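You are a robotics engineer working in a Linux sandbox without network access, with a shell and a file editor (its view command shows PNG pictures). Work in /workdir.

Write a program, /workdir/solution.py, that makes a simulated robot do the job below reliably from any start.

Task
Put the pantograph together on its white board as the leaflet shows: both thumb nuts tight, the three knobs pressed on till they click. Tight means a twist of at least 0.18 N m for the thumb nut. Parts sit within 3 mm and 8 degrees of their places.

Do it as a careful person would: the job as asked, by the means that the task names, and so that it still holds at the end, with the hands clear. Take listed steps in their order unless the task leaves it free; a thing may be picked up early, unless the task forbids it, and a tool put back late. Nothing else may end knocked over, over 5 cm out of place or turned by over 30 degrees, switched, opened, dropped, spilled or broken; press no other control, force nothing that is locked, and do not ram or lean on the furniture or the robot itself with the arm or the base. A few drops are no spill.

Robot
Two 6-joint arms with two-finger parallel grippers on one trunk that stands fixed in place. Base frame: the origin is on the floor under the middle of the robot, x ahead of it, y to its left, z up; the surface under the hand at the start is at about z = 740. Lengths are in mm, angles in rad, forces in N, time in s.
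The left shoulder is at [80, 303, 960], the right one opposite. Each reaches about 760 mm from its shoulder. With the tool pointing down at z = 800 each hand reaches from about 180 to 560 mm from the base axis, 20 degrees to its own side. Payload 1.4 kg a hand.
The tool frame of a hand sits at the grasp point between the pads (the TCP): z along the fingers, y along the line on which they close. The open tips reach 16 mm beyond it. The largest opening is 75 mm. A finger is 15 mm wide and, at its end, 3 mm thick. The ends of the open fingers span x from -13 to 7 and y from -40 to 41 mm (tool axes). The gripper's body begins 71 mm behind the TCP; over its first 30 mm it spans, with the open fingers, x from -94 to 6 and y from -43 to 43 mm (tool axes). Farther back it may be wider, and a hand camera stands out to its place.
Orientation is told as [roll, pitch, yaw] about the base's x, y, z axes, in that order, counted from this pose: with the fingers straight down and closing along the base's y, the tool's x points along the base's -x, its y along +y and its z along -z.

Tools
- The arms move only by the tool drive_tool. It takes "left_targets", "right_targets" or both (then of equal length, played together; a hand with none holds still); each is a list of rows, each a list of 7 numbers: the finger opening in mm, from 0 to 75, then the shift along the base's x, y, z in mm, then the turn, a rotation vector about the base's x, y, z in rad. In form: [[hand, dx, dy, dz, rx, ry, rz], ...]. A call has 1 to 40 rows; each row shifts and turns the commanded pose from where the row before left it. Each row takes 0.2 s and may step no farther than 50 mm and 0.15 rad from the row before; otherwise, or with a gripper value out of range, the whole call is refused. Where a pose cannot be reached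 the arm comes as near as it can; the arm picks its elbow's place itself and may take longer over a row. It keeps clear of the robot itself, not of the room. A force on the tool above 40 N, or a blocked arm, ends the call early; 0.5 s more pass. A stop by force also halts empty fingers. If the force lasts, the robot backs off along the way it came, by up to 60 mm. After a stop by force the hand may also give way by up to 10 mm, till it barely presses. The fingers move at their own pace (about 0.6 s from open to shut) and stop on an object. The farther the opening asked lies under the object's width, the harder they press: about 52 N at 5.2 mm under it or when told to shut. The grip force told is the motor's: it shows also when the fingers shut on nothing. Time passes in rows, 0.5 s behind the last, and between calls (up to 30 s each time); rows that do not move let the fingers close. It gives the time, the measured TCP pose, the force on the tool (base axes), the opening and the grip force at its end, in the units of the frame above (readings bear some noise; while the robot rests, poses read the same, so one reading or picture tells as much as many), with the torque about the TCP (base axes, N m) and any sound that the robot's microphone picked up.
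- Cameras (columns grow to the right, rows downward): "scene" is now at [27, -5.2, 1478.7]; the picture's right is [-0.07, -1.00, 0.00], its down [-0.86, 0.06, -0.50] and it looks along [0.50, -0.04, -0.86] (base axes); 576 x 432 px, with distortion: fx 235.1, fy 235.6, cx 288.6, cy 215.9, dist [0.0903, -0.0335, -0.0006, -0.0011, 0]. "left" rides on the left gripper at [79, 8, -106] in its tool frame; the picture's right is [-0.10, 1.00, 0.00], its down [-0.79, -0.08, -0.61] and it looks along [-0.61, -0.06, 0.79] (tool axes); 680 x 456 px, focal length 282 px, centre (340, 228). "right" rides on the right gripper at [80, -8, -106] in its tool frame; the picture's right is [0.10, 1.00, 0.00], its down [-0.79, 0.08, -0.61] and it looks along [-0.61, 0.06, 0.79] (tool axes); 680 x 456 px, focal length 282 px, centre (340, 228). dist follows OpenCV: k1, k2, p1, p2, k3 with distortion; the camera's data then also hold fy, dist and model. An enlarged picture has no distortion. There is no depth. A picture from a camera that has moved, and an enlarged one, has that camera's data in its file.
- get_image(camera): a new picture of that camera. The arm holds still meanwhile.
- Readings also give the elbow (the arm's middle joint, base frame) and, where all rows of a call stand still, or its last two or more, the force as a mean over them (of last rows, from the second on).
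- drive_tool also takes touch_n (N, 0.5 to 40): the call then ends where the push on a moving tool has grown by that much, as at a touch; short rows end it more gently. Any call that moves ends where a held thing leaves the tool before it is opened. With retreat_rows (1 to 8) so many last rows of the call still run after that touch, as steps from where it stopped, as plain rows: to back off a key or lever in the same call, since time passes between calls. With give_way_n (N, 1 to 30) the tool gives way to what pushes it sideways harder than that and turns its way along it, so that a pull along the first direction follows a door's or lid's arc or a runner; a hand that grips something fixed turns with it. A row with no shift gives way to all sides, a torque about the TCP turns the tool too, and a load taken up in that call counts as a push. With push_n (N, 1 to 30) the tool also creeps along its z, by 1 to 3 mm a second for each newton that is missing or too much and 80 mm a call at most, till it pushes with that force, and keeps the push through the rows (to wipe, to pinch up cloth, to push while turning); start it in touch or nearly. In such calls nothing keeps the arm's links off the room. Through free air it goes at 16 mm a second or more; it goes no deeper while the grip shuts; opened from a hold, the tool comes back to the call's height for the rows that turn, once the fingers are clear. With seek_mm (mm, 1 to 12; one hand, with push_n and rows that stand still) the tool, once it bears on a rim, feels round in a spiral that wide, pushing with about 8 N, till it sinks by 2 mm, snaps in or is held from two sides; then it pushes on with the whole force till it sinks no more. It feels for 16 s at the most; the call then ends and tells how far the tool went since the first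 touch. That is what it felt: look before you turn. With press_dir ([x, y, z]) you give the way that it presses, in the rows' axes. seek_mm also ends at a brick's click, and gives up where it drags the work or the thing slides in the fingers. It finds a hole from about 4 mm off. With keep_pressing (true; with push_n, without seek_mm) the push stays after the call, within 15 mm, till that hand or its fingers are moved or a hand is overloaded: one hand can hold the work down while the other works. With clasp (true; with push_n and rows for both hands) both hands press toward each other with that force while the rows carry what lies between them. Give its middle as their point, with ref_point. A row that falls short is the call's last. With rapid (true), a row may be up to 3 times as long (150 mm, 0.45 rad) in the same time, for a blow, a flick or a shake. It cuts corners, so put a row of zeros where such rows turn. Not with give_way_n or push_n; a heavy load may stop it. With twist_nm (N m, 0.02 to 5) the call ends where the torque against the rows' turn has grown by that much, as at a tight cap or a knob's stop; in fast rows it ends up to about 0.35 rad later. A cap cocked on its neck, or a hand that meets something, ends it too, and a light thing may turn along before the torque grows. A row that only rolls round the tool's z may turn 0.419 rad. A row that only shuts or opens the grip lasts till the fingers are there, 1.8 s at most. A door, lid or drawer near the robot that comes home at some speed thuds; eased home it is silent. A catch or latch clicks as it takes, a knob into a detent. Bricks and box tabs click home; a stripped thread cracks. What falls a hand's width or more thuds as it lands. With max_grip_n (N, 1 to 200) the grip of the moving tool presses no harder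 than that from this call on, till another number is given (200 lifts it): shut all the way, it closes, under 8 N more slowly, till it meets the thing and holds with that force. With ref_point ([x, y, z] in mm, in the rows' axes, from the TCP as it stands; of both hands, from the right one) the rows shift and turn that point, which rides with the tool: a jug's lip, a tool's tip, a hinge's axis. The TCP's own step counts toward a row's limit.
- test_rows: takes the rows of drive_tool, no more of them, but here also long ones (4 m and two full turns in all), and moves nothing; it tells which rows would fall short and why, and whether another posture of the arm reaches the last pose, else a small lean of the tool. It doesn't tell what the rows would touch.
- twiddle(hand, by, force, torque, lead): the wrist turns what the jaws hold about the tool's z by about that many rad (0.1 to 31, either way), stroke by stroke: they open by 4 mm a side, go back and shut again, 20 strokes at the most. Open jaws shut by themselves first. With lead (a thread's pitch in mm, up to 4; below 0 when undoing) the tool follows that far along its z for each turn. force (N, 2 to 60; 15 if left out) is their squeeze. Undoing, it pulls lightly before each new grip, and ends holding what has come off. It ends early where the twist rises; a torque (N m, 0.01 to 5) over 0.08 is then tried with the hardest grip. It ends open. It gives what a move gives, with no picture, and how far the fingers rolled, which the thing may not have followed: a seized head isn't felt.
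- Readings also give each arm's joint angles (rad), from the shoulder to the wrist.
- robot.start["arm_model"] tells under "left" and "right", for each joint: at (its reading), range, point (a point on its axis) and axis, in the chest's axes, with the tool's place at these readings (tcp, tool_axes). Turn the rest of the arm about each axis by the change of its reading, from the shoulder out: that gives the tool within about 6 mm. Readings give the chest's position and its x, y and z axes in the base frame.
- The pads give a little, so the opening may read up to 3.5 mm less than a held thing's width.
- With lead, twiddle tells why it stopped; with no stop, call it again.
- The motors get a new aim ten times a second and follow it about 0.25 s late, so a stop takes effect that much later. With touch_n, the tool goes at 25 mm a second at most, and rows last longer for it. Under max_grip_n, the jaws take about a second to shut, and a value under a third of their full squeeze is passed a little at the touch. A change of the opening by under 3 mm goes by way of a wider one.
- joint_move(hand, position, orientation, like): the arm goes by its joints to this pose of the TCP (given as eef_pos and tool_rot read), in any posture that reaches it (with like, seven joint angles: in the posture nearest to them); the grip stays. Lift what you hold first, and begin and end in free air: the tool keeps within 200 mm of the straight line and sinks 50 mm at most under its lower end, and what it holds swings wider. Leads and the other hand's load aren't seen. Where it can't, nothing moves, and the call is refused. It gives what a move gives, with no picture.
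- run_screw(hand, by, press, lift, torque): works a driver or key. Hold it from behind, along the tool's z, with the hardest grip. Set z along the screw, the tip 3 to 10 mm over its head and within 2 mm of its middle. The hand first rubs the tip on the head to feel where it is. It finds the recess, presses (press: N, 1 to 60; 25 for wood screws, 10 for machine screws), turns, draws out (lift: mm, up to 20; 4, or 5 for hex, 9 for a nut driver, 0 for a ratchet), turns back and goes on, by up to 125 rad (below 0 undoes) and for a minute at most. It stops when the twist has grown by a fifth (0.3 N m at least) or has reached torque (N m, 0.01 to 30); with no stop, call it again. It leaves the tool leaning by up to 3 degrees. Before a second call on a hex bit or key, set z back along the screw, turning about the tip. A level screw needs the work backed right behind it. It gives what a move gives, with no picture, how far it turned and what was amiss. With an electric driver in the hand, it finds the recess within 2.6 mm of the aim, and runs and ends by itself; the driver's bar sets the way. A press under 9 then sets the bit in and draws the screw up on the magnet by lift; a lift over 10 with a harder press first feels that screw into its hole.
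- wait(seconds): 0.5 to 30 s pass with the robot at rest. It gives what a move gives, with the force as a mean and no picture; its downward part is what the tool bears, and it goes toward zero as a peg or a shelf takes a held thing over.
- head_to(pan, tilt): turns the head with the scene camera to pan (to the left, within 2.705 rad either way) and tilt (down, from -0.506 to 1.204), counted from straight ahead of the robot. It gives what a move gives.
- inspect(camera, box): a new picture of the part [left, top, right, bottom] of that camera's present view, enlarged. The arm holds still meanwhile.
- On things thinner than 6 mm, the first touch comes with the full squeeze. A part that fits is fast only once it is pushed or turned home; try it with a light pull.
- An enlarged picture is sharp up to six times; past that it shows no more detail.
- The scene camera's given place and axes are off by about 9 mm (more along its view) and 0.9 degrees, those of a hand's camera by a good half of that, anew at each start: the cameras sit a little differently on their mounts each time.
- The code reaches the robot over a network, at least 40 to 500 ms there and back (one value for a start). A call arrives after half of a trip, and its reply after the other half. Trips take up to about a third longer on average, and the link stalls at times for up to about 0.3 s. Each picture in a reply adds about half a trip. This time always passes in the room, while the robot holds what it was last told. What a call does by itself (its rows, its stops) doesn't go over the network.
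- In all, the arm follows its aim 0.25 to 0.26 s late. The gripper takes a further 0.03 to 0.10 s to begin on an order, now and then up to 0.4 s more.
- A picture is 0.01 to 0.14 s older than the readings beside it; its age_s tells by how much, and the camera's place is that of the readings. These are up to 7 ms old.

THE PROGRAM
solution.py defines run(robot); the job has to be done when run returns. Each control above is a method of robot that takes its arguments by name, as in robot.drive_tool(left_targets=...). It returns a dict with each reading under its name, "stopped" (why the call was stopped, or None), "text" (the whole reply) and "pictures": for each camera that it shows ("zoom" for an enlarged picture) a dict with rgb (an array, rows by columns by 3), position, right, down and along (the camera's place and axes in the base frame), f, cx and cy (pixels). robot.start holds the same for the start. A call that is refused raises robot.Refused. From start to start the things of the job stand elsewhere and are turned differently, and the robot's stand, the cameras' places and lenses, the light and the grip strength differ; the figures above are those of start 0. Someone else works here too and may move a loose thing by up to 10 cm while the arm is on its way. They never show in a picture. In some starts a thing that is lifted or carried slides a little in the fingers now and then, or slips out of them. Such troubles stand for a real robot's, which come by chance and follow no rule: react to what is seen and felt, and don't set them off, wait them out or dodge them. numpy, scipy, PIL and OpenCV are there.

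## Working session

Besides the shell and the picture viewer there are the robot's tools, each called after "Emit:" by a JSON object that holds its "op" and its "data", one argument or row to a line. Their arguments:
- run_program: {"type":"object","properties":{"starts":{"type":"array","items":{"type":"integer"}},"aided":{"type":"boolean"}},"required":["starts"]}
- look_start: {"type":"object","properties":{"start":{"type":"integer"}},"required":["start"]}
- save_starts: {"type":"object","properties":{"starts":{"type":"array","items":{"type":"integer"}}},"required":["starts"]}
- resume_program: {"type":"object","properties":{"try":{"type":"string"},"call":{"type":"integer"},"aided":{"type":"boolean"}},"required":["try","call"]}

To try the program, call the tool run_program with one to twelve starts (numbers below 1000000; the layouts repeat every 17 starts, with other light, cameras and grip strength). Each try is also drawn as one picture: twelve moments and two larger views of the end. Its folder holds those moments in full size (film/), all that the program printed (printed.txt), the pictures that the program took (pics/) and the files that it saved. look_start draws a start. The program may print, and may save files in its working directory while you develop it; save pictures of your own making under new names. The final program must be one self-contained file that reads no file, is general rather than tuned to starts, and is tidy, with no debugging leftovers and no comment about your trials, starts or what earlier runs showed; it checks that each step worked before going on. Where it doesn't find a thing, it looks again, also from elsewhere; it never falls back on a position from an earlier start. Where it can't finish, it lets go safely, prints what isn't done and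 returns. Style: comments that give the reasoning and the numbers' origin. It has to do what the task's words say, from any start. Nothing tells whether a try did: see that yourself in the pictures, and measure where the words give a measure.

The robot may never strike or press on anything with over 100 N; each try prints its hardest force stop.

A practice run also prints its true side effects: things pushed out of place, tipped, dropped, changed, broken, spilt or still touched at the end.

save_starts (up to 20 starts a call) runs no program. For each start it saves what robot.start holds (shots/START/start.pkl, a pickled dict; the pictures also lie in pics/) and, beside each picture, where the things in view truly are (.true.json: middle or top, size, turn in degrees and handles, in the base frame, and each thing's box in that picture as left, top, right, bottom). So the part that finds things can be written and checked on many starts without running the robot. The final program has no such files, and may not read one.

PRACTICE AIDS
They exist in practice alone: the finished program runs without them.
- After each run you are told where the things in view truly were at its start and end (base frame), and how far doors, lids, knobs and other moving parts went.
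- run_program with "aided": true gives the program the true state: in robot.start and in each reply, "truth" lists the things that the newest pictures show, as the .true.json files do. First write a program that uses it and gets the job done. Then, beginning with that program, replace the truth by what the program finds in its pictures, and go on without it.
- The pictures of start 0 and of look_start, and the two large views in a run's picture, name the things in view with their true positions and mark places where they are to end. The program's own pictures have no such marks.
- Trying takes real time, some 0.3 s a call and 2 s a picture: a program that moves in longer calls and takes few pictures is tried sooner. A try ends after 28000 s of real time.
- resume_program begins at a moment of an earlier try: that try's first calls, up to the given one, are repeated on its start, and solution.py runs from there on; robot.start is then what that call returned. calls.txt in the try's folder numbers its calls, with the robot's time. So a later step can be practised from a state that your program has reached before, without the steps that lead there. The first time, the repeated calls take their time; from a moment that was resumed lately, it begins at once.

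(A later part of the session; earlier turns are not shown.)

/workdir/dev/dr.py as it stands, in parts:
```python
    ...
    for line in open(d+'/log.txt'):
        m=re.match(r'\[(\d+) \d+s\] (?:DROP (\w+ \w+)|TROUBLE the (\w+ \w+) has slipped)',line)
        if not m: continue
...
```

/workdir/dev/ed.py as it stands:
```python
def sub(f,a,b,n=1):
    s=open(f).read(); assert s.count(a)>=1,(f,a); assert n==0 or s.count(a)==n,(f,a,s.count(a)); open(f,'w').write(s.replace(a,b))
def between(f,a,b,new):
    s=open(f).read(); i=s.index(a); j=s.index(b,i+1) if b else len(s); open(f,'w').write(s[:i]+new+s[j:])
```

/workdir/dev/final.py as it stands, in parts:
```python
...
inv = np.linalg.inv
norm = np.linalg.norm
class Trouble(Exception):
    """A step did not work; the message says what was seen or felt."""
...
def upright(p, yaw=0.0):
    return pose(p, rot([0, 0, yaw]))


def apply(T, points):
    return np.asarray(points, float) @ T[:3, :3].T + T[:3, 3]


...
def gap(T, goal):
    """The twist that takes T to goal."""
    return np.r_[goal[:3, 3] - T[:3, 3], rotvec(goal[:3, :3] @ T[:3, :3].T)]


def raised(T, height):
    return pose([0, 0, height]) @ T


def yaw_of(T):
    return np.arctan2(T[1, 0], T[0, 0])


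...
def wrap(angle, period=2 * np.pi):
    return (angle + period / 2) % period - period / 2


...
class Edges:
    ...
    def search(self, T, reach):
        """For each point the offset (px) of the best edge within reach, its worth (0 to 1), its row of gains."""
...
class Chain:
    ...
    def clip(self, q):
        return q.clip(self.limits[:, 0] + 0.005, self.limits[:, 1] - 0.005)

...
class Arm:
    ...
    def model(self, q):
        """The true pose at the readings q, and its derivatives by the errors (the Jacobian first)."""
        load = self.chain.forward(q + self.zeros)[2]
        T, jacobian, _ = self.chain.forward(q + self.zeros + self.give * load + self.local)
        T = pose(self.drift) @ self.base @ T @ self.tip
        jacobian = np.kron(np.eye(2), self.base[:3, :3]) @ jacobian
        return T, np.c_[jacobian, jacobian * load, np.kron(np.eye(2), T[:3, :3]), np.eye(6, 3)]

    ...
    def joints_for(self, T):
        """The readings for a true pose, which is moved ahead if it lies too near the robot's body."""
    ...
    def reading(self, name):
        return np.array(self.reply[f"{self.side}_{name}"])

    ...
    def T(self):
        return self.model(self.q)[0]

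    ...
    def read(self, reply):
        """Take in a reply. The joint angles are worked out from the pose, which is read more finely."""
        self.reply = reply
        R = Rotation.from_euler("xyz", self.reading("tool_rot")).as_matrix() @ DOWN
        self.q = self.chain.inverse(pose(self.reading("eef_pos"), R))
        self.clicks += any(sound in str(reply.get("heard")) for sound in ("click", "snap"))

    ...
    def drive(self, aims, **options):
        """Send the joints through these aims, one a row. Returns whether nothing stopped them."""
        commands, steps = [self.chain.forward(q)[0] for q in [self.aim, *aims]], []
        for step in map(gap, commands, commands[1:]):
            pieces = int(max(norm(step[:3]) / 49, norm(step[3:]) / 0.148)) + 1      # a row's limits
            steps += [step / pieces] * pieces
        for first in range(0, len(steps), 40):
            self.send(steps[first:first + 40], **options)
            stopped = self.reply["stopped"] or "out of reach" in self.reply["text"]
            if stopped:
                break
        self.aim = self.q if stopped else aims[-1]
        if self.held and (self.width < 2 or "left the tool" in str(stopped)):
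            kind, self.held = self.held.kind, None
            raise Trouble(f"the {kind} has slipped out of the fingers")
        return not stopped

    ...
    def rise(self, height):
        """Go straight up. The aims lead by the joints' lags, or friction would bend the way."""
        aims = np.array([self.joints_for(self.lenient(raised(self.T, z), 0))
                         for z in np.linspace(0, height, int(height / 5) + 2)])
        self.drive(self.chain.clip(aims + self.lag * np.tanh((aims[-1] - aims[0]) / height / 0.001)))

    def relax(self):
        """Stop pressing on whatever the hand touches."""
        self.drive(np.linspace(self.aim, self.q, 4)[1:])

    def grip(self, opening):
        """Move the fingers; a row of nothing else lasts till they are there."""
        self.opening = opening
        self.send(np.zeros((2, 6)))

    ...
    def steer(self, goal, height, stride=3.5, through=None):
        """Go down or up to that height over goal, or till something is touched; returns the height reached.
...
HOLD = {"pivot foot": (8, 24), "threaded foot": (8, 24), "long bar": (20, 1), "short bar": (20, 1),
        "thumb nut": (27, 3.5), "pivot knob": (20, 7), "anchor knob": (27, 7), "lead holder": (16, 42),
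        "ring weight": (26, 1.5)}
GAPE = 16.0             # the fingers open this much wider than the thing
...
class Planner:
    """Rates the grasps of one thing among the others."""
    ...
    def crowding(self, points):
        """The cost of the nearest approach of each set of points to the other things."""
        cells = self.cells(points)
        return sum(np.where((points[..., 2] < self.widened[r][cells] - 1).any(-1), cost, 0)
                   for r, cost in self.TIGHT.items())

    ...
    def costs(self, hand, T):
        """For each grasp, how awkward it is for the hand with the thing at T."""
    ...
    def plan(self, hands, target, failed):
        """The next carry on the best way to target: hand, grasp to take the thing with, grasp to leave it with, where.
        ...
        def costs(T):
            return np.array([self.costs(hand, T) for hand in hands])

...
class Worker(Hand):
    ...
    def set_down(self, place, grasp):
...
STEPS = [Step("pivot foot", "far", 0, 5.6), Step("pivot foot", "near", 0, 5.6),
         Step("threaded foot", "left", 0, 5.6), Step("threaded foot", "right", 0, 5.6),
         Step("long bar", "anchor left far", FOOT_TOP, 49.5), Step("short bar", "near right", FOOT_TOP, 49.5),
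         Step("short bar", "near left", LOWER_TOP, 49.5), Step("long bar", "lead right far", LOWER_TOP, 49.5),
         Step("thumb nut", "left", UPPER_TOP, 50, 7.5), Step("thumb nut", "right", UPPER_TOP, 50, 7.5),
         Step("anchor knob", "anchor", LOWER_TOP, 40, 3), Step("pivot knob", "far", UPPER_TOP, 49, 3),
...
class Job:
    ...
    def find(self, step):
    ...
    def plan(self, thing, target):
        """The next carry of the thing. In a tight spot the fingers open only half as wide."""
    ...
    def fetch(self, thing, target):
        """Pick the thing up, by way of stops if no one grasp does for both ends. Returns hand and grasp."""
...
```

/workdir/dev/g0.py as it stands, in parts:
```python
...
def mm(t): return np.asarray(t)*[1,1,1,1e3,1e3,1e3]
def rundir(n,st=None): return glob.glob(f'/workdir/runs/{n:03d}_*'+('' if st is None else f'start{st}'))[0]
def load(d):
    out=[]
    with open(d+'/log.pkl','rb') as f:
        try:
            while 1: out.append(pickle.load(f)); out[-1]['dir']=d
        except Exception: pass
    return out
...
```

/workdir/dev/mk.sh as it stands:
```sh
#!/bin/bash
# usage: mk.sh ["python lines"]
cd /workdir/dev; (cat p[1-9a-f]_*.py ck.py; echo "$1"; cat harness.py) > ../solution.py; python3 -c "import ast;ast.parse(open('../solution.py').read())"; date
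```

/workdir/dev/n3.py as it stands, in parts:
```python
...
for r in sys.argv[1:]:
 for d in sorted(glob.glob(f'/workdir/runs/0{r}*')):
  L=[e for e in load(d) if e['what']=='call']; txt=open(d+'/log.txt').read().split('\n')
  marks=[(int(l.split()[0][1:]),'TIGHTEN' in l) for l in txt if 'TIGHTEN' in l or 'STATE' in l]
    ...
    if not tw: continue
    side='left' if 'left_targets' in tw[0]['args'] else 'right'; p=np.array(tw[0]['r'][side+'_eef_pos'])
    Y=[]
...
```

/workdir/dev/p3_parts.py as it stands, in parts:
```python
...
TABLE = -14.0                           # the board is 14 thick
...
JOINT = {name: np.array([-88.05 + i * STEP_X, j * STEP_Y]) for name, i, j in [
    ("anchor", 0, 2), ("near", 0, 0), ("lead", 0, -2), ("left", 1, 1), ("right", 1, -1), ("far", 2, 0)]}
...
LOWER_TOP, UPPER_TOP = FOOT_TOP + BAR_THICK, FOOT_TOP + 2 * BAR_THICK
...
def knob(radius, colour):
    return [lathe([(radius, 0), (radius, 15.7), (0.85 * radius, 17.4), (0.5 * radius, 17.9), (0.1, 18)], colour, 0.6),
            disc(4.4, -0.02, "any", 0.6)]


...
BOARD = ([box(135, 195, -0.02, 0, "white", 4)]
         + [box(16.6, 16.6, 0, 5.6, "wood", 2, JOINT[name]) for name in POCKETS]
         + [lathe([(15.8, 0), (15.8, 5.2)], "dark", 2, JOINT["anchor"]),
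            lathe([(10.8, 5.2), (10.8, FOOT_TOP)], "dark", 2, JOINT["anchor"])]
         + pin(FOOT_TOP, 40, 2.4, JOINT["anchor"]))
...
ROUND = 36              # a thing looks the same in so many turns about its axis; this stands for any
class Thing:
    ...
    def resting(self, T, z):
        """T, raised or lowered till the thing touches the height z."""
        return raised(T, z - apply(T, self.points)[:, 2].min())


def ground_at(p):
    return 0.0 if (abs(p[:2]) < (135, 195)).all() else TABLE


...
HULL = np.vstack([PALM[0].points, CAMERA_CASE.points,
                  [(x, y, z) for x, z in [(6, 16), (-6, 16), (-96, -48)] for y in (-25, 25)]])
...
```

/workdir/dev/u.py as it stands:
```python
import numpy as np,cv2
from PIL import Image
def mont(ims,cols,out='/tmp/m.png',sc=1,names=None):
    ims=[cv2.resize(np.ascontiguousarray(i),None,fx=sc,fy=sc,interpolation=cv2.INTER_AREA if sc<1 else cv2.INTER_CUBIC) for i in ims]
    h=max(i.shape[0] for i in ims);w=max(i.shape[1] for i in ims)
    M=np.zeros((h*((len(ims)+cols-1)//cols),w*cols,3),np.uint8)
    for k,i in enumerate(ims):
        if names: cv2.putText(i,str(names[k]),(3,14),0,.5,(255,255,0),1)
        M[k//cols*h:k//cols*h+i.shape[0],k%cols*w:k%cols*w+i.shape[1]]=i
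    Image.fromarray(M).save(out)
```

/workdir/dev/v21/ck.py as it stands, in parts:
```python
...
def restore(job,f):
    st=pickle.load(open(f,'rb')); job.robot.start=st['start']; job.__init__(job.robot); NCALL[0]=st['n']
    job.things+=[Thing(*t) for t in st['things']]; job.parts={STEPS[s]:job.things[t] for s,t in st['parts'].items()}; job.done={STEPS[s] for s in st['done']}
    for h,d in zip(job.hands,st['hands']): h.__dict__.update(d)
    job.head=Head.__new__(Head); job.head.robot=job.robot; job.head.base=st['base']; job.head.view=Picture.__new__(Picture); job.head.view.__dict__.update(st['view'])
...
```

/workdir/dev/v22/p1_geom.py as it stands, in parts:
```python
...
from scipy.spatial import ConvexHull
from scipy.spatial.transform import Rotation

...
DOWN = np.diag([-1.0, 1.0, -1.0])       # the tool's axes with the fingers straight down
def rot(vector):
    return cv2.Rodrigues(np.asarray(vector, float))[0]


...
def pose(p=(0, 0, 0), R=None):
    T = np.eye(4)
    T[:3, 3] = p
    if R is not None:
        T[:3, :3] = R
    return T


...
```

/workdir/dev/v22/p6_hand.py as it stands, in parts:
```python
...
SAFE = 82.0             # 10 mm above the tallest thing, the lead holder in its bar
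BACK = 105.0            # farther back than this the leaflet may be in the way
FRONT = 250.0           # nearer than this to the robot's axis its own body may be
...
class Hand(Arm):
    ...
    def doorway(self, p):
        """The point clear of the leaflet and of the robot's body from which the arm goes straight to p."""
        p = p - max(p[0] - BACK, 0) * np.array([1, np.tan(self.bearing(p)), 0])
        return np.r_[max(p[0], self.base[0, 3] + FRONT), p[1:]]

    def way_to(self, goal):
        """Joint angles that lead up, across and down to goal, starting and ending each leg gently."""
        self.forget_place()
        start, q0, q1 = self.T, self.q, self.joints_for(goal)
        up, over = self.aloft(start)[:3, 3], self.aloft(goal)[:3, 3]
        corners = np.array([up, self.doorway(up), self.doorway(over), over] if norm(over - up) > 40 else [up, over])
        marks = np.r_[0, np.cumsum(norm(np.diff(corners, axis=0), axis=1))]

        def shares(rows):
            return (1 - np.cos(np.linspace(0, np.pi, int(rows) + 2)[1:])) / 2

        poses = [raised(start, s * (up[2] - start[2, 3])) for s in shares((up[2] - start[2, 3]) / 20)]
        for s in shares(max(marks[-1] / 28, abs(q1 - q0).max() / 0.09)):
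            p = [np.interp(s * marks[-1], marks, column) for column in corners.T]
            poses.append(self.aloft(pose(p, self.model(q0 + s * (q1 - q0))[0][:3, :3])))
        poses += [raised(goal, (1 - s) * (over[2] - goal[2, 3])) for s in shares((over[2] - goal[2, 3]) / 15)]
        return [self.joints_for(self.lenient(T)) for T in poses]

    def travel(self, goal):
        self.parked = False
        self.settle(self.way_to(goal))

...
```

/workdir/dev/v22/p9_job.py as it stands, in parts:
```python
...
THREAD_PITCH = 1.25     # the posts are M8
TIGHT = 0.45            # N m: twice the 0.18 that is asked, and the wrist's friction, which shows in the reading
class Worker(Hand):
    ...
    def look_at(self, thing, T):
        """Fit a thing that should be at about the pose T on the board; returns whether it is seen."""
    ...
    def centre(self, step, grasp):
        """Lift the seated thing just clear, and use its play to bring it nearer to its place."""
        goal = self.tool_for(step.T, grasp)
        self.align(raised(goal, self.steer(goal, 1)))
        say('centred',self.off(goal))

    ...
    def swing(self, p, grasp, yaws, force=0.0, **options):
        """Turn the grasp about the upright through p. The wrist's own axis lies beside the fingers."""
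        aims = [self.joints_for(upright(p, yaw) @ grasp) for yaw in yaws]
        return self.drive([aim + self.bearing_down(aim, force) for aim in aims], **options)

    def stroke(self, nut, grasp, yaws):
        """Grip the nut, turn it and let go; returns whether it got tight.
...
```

View /tmp/m.png

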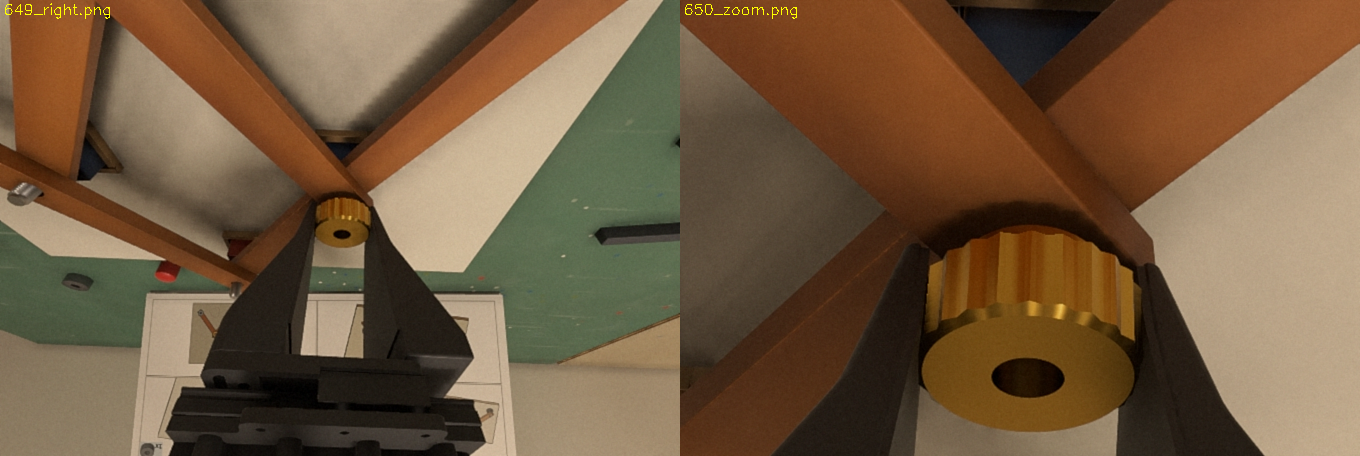

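```bash
cd /workdir/dev; cat > n4.py <<'E'
from g0 import *
import re
for r in sys.argv[1:]:
 for d in sorted(glob.glob(f'/workdir/runs/0{r}*')):
  if not os.path.exists(d+'/log.txt'): continue
  ev=[(int(l.split()[0][1:]),(re.search('the (.*) has slipped',l) or re.search(r'DROP (\w+ \w+)',l))[1]) for l in open(d+'/log.txt') if 'has slipped' in l or '] DROP' in l]
  if not ev: continue
  L=[e for e in load(d) if e['what']=='call']
  for n,k in ev:
    e=[e for e in L if e['n']==n][0]; side='left' if 'left_targets' in e['args'] else 'right'
    b=[t for x in L if n-60<x['n']<n for t in x['r'].get('truth') or [] if t['name']==k]
    a=[t for x in L if n+2<x['n']<n+14 for t in x['r'].get('truth') or [] if t['name']==k and not any(norm(np.subtract(t['centre'],u['centre']))<3 for u in b)]
    p=np.array(e['r'][side+'_eef_pos'])
    print(r,d[-3:],k,p.round(),*((np.round(a[-1]['centre']-p),a[-1]['tilt']) if a else ('lost',)))
E
python3 n4.py 16 17 18 19 20 21 22 | sed 's/  */ /g'; awk '$2>1020 && $2<1130' ../runs/023_start114/calls.txt | tail -42 | awk '{printf "%s:%s:%s ",$1,$2,substr($4,1,1)}'
```

```text
19 t17 pivot foot [ 353. -242. 882.] [ 1. -5. -103.] 0
19 t17 thumb nut [ 466. -165. 861.] [ 2. -6. -99.] 0
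19 t17 lead holder [ 368. -212. 897.] [ -76. -60. -149.] 90
19 t20 threaded foot [ 368. -238. 880.] [ 124. -4. -129.] 90
19 t20 short bar [300. 22. 856.] [ 12. 12. -48.] 0
19 t20 pivot knob [ 410. -191. 866.] [ -0. -4. -103.] 0
19 t21 threaded foot [ 357. -166. 878.] [ 3. -5. -100.] 0
19 t21 long bar [428. 19. 860.] [-20. -16. -72.] 0
19 t21 thumb nut [ 641. -284. 786.] lost
19 t21 anchor knob [316. 62. 866.] [ 8. -9. -103.] 0
19 t21 anchor knob [400. 148. 782.] lost
19 t24 pivot foot [ 323. -240. 872.] [ 5. 5. -108.] 0
19 t24 long bar [386. 306. 862.] [-24. -5. -84.] 10
19 t24 lead holder [274. -55. 888.] [ -18. -29. -140.] 90
19 t25 threaded foot [ 359. -129. 884.] [ -53. -9. -119.] 90
19 t27 threaded foot [ 430. -150. 874.] [ 6. 1. -95.] 0
19 t27 thumb nut [465. 67. 856.] [-15. -23. -94.] 180
19 t27 lead holder [ 463. -287. 890.] [ 72. 99. -142.] 90
19 t28 pivot foot [ 316. -200. 875.] [ 26. -16. -124.] 90
19 t28 long bar [386. 251. 857.] [-23. 7. -99.] 0
19 t28 pivot knob [444. 56. 869.] [ 2. -4. -106.] 0
19 t30 pivot foot [ 394. -112. 879.] [ -64. -4. -114.] 90
19 t31 threaded foot [ 358. -353. 877.] [ 2. -0. -112.] 0
19 t31 short bar [316. 35. 858.] [ -33. -25. -100.] 0
19 t31 long bar [378. 118. 861.] [ -15. 142. -105.] 180
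19 t31 pivot knob [ 478. -168. 859.] [ 1. -2. -96.] 0
19 t32 pivot foot [ 469. -270. 879.] [ 136. -33. -128.] 90
21 t22 ring weight [ 413. -231. 788.] lost
21 t34 threaded foot [ 354. -366. 882.] [ -24. -48. -117.] 0
22 110 long bar [379. 112. 862.] [ -10. 67. -118.] 0
22 111 anchor knob [ 500. -194. 860.] [ 11. 38. -111.] 0
634:1057.1:d 635:1058.4:d 636:1064.6:d 637:1066.0:d 638:1067.3:d 639:1073.4:d 640:1074.7:d 641:1075.9:d 642:1077.0:d 643:1078.0:d 644:1079.3:d 645:1080.6:d 646:1081.7:d 647:1082.8:d 648:1084.0:d 649:1085.2:d 650:1086.5:d 651:1087.8:d 652:1090.2:d 653:1090.4:g 654:1090.9:i 655:1096.2:d 656:1096.4:i 657:1096.8:i 658:1097.2:i 659:1097.5:i 660:1097.8:i 661:1098.2:i 662:1108.6:d 663:1108.8:g 664:1109.1:i 665:1113.9:d 666:1114.2:g 667:1114.5:i 668:1117.1:d 669:1119.5:d 670:1120.7:d 671:1121.8:d 672:1123.2:d 673:1124.5:d 674:1126.5:d 675:1129.0:d 
```

```bash
cd /workdir/dev; python3 - <<'E'
from ed import *
between('p9_job.py','    def stroke(self, nut, grasp, yaws):',None,'''    def stroke(self, nut, grasp, yaws):
        """Grip the nut, turn it and let go; returns how far it turned, and whether the twist reached TIGHT.

        The hand bears down all the while, so that the foot stays in the pocket that keeps it from turning.
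        """
        p, yaw, tight = nut.T[:3, 3], yaws[-1], False
        for _ in range(4):      # the shoulder may jerk 4 mm too far
            if abs(self.steer(upright(p, yaws[0]) @ grasp, 0, 12)) < 2:
                break
        g=gap(upright(p, yaws[0]) @ grasp,self.T)[:3] #D
        self.grip(0)
        if abs(self.width - HOLD[nut.kind][0] + 1.5) > 3.5:
            raise Trouble(f"the fingers closed to {self.width} mm on the nut")
        if not self.swing(p, grasp, yaws[1:], 3, twist_nm=0.2):
            yaw = yaws.mean() + wrap(yaw_of(self.T @ inv(grasp)) - yaws.mean())
            M=[round(yaw-yaws[0],2)] #D
            while yaw > yaws[-1] - 0.1 and not tight:
                self.swing(p, grasp, [yaw - 0.025, yaw - 0.05], 3)
                yaw, tight = yaw - 0.05, self.reading("moment")[2] > TIGHT
                M.append(self.reading('moment')[2]) #D
            say('  twist',np.array(M)*100,(self.q-self.aim)*1e3)
        say('stroke',g,(self.T@inv(grasp))[:3,3]-p,self.reading('moment')*100,self.reading('wrist_force'),self.width)
        self.relax()
        self.grip(HOLD[nut.kind][0] + GAPE)
        return yaws[0] - yaw, tight

    def find_nut(self, nut):
        if not self.look_at(nut, upright(nut.T[:3, 3])):
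            raise Trouble("the nut is not seen on its post")

    def tighten(self, nut, step, grasp, yaws):
        """Screw the nut down till it is tight.

        A fingertip that catches on the bar feels just like a tight nut. So the fingers grip 3 mm higher
        than for carrying, and the nut counts as tight only if a second grip can't turn it either.
        """
        grasp, self.opening = raised(grasp, 3), HOLD[nut.kind][0] + GAPE
        self.travel(raised(upright(nut.T[:3, 3], yaws[0]) @ grasp, 22))
        self.find_nut(nut)
        lead, was_tight = THREAD_PITCH / (2 * np.pi), False
        for count in range(int(gap(step.T, nut.T)[2] / lead / np.ptp(yaws)) + 9):
            turned, tight = self.stroke(nut, grasp, yaws)
            if tight and was_tight and turned < 0.6:        # that much goes into the foot's play and the soft wrist
                self.rise(27)
                self.find_nut(nut)
                say('nut end',gap(step.T, nut.T)[:3])
                if gap(step.T, nut.T)[2] > 1.5:             # three times the camera's doubt
                    raise Trouble("the nut went stiff above the bar")
                return
            nut.T, was_tight = raised(nut.T, -lead * turned), tight
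            self.swing(nut.T[:3, 3] + [0, 0, 6], grasp, yaws[yaws > yaws[0] - turned - 0.1][::-1])
            if count % 4 == 0:
                self.find_nut(nut)
                say('nut z',gap(step.T, nut.T)[:3])
        raise Trouble("the nut turns and turns without getting tight")


''')
between('p6_hand.py','    def aloft(self, T):','    def doorway(','''    def flight_level(self, points):
        """How high each point has to be on the way. What could roll off the table if it fell is carried low."""
        if not self.held or self.held.turns != ROUND:
            return SAFE
        tops = [np.r_[joint, UPPER_TOP + 18] for joint in JOINT.values()]
        tops += [np.r_[thing.centre[:2], apply(thing.T, thing.points)[:, 2].max()]
                 for thing in self.things if thing.kind != "leaflet" and thing is not self.held]
        tops = np.array(tops)
        # Within 65 mm of a thing that is 18 mm above it; from there it slopes down to as much above a loose knob.
        beyond = np.maximum(norm(points[:, None, :2] - tops[:, :2], axis=-1) - 65, 0)
        return np.clip((tops[:, 2] + 18 - 0.7 * beyond).max(1), TABLE + 36, SAFE)

    def aloft(self, T):
        """T, raised till the gripper and what it holds pass over everything."""
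        points = apply(T, HULL if not self.held else np.vstack([HULL, apply(self.in_hand, self.held.points)]))
        return raised(T, max(0, (self.flight_level(points) - points[:, 2]).max()))

''')
E
grep -n "aloft" p*_*.py
```

```text
p6_hand.py:116:    def aloft(self, T):
p6_hand.py:130:        up, over = self.aloft(start)[:3, 3], self.aloft(goal)[:3, 3]
p6_hand.py:140:            poses.append(self.aloft(pose(p, self.model(q0 + s * (q1 - q0))[0][:3, :3])))
p9_job.py:22:        T = self.lenient(self.aloft(T @ pose([0, 0, -40])))
```

```bash
cd /workdir/dev; python3 - <<'E'
from ed import *
between('p6_hand.py','    def flight_level(self, points):','    def aloft(','''    def flight_level(self, points):
        """How high each point has to be on the way.

        What could roll off the table if it fell is carried low: 18 mm above all that is within 50 mm.
        """
        if not self.held or self.held.turns != ROUND:
            return SAFE
        tops = np.vstack([apply(thing.T, thing.points) for thing in self.things if thing is not self.held]
                         + [solid.points for solid in BOARD])[::5]
        beyond = np.maximum(cdist(points[:, :2], tops[:, :2]) - 50, 0)
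        return np.maximum((np.minimum(tops[:, 2] + 18, SAFE) - CLIMB * beyond).max(1), LOW)

''')
sub('p6_hand.py','''BACK = 105.0 ''','''LOW = TABLE + 36        # 18 mm above a loose knob
CLIMB = 0.7             # the slope of a way between the two
BACK = 105.0 ''')
sub('p6_hand.py','''for column in corners.T]
''','''for column in corners.T]
            if self.held:
                p[2] = min(p[2], max(up[2] - CLIMB * s * marks[-1], over[2] - CLIMB * (1 - s) * marks[-1]))
''')
sub('p1_geom.py','''from scipy.spatial.transform''','''from scipy.spatial.distance import cdist
from scipy.spatial.transform''')
s=open('ck.py').read(); s=s[:s.index('NDROP=0')]+'''
LAY=(); TODO={}; RNG=[]
def lay(job,step,rng):
    """practice set-up: the arm lays a part down gently on its side (or its head), then the job has to find and use it"""
    thing=job.find(step)
    flat=rot([0,np.pi/2,0])
    for R0 in [flat]+([DOWN] if 'nut' in step.kind or 'knob' in step.kind else [flat]*int(rng.random()<.6)):
        for _ in range(40):
            R=rot([0,0,rng.uniform(-3.14,3.14)])@R0; p=np.array([rng.uniform(-110,130),rng.uniform(-330,60),0])
            if abs(abs(p[1])-195)<45: continue
            T=thing.resting(pose(p-R@thing.middle,R),ground_at(p)); P=Planner(thing,job.things)
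            if P.crowding(apply(T,thing.points))>0: continue
            if min((P.costs(h,thing.T).min(-1)+P.costs(h,T).min(-1)).min() for h in job.hands)<np.inf: break
        else: say('LAY none'); break
        say('LAY',step.kind,p,R[:,2]); hand,grasp=job.fetch(thing,T); hand.set_down(T,grasp)
    job.things.remove(thing); say('LAID')
_do=Job.do
def _d(job,step):
    if LAY and not RNG:
        RNG.append(np.random.default_rng(int(abs(sum(job.robot.start['left_eef_pos'])+sum(job.robot.start['right_eef_pos']))*10)))
        for s in LAY: TODO[int(RNG[0].choice(s))]=1
    if TODO.pop(STEPS.index(step),0): return lay(job,step,RNG[0])
    _do(job,step)
Job.do=_d
'''
open('ck.py','w').write(s)
E
cat > n5.py <<'E'
from g0 import *
import time
def say(*a): pass
class R: Refused=KeyError
NCALL=[0]; exec(open('ck.py').read().split('_work=')[0])
for s,i in((111,8),(110,14),(101,8),(105,10),(109,11),(100,13)):
    f=sorted(glob.glob(rundir(22,s)+f'/state{i}_*'))[0]; r=R(); r.start=pickle.load(open(f,'rb'))['start']; job=Job(r); restore(job,f)
    step=STEPS[i]; thing=[t for t in job.loose if t.kind==step.kind][0]
    hand,first,last,place=Planner(thing,job.things).plan(job.hands,step.T,[])
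    hand.q=hand.aim=hand.joints_for(raised(thing.T@first,50 if i==13 else 20)); hand.held=thing; hand.in_hand=inv(first)
    t=time.time(); w=hand.way_to(raised(place@last,step.entry+16))
    print(s,step.kind,round(time.time()-t,2),' '.join(','.join(f'{v:.0f}' for v in (hand.model(q)[0]@hand.in_hand)[:3,3]) for q in w))
E
python3 n5.py
```

```text
111 thumb nut 0.15 253,-229,18 253,-229,42 253,-229,54 249,-229,53 238,-231,53 221,-233,50 197,-235,44 167,-238,33 133,-242,22 105,-231,22 93,-192,23 80,-152,47 67,-112,65 55,-74,68 43,-37,68 33,-4,61 24,24,67 16,47,67 11,64,67 7,74,67 6,78,67 6,78,66
110 ring weight 0.11 -135,-483,22 -132,-483,22 -122,-483,22 -106,-483,22 -84,-483,22 -82,-459,22 -82,-429,22 -82,-395,22 -82,-361,22 -82,-325,22 -82,-290,40 -83,-257,63 -83,-227,81 -83,-201,82 -83,-179,82 -83,-164,82 -85,-156,85 -88,-156,87 -88,-156,87
101 thumb nut 0.16 296,-342,22 293,-342,22 282,-343,22 265,-344,29 241,-345,46 211,-346,66 177,-348,75 138,-350,75 103,-339,75 76,-305,75 48,-271,53 21,-237,30 -5,-204,40 -29,-174,56 -51,-147,56 -70,-124,56 -85,-105,56 -96,-91,54 -103,-83,52 -105,-80,52 -105,-80,40 -105,-80,28
105 anchor knob 0.15 103,-366,22 102,-363,22 99,-353,22 93,-337,24 86,-316,24 76,-289,22 65,-257,22 53,-222,22 39,-184,49 25,-143,72 10,-102,72 -4,-61,72 -19,-20,72 -32,18,72 -45,53,73 -56,85,73 -65,112,70 -73,133,58 -79,149,58 -85,156,58 -88,156,58 -88,156,56
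109 pivot knob 0.09 -15,-313,19 -15,-313,32 -13,-307,30 -8,-292,24 2,-267,22 14,-235,22 28,-197,38 43,-157,62 58,-116,73 72,-78,73 84,-46,67 93,-21,67 99,-5,67 101,0,67 101,0,65
100 lead holder 0.06 63,-309,48 57,-303,48 41,-286,48 16,-261,48 -13,-232,27 -41,-203,50 -66,-178,56 -82,-161,56 -88,-156,56 -88,-156,54
```

```bash
cd /workdir/dev; python3 mkfinal.py; ./mk.sh "LAY=[(0,1,2,3),(8,9,10,11,12),(13,)]"
```

```text
never read: {'_'}
1908 lines
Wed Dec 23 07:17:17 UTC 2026
```

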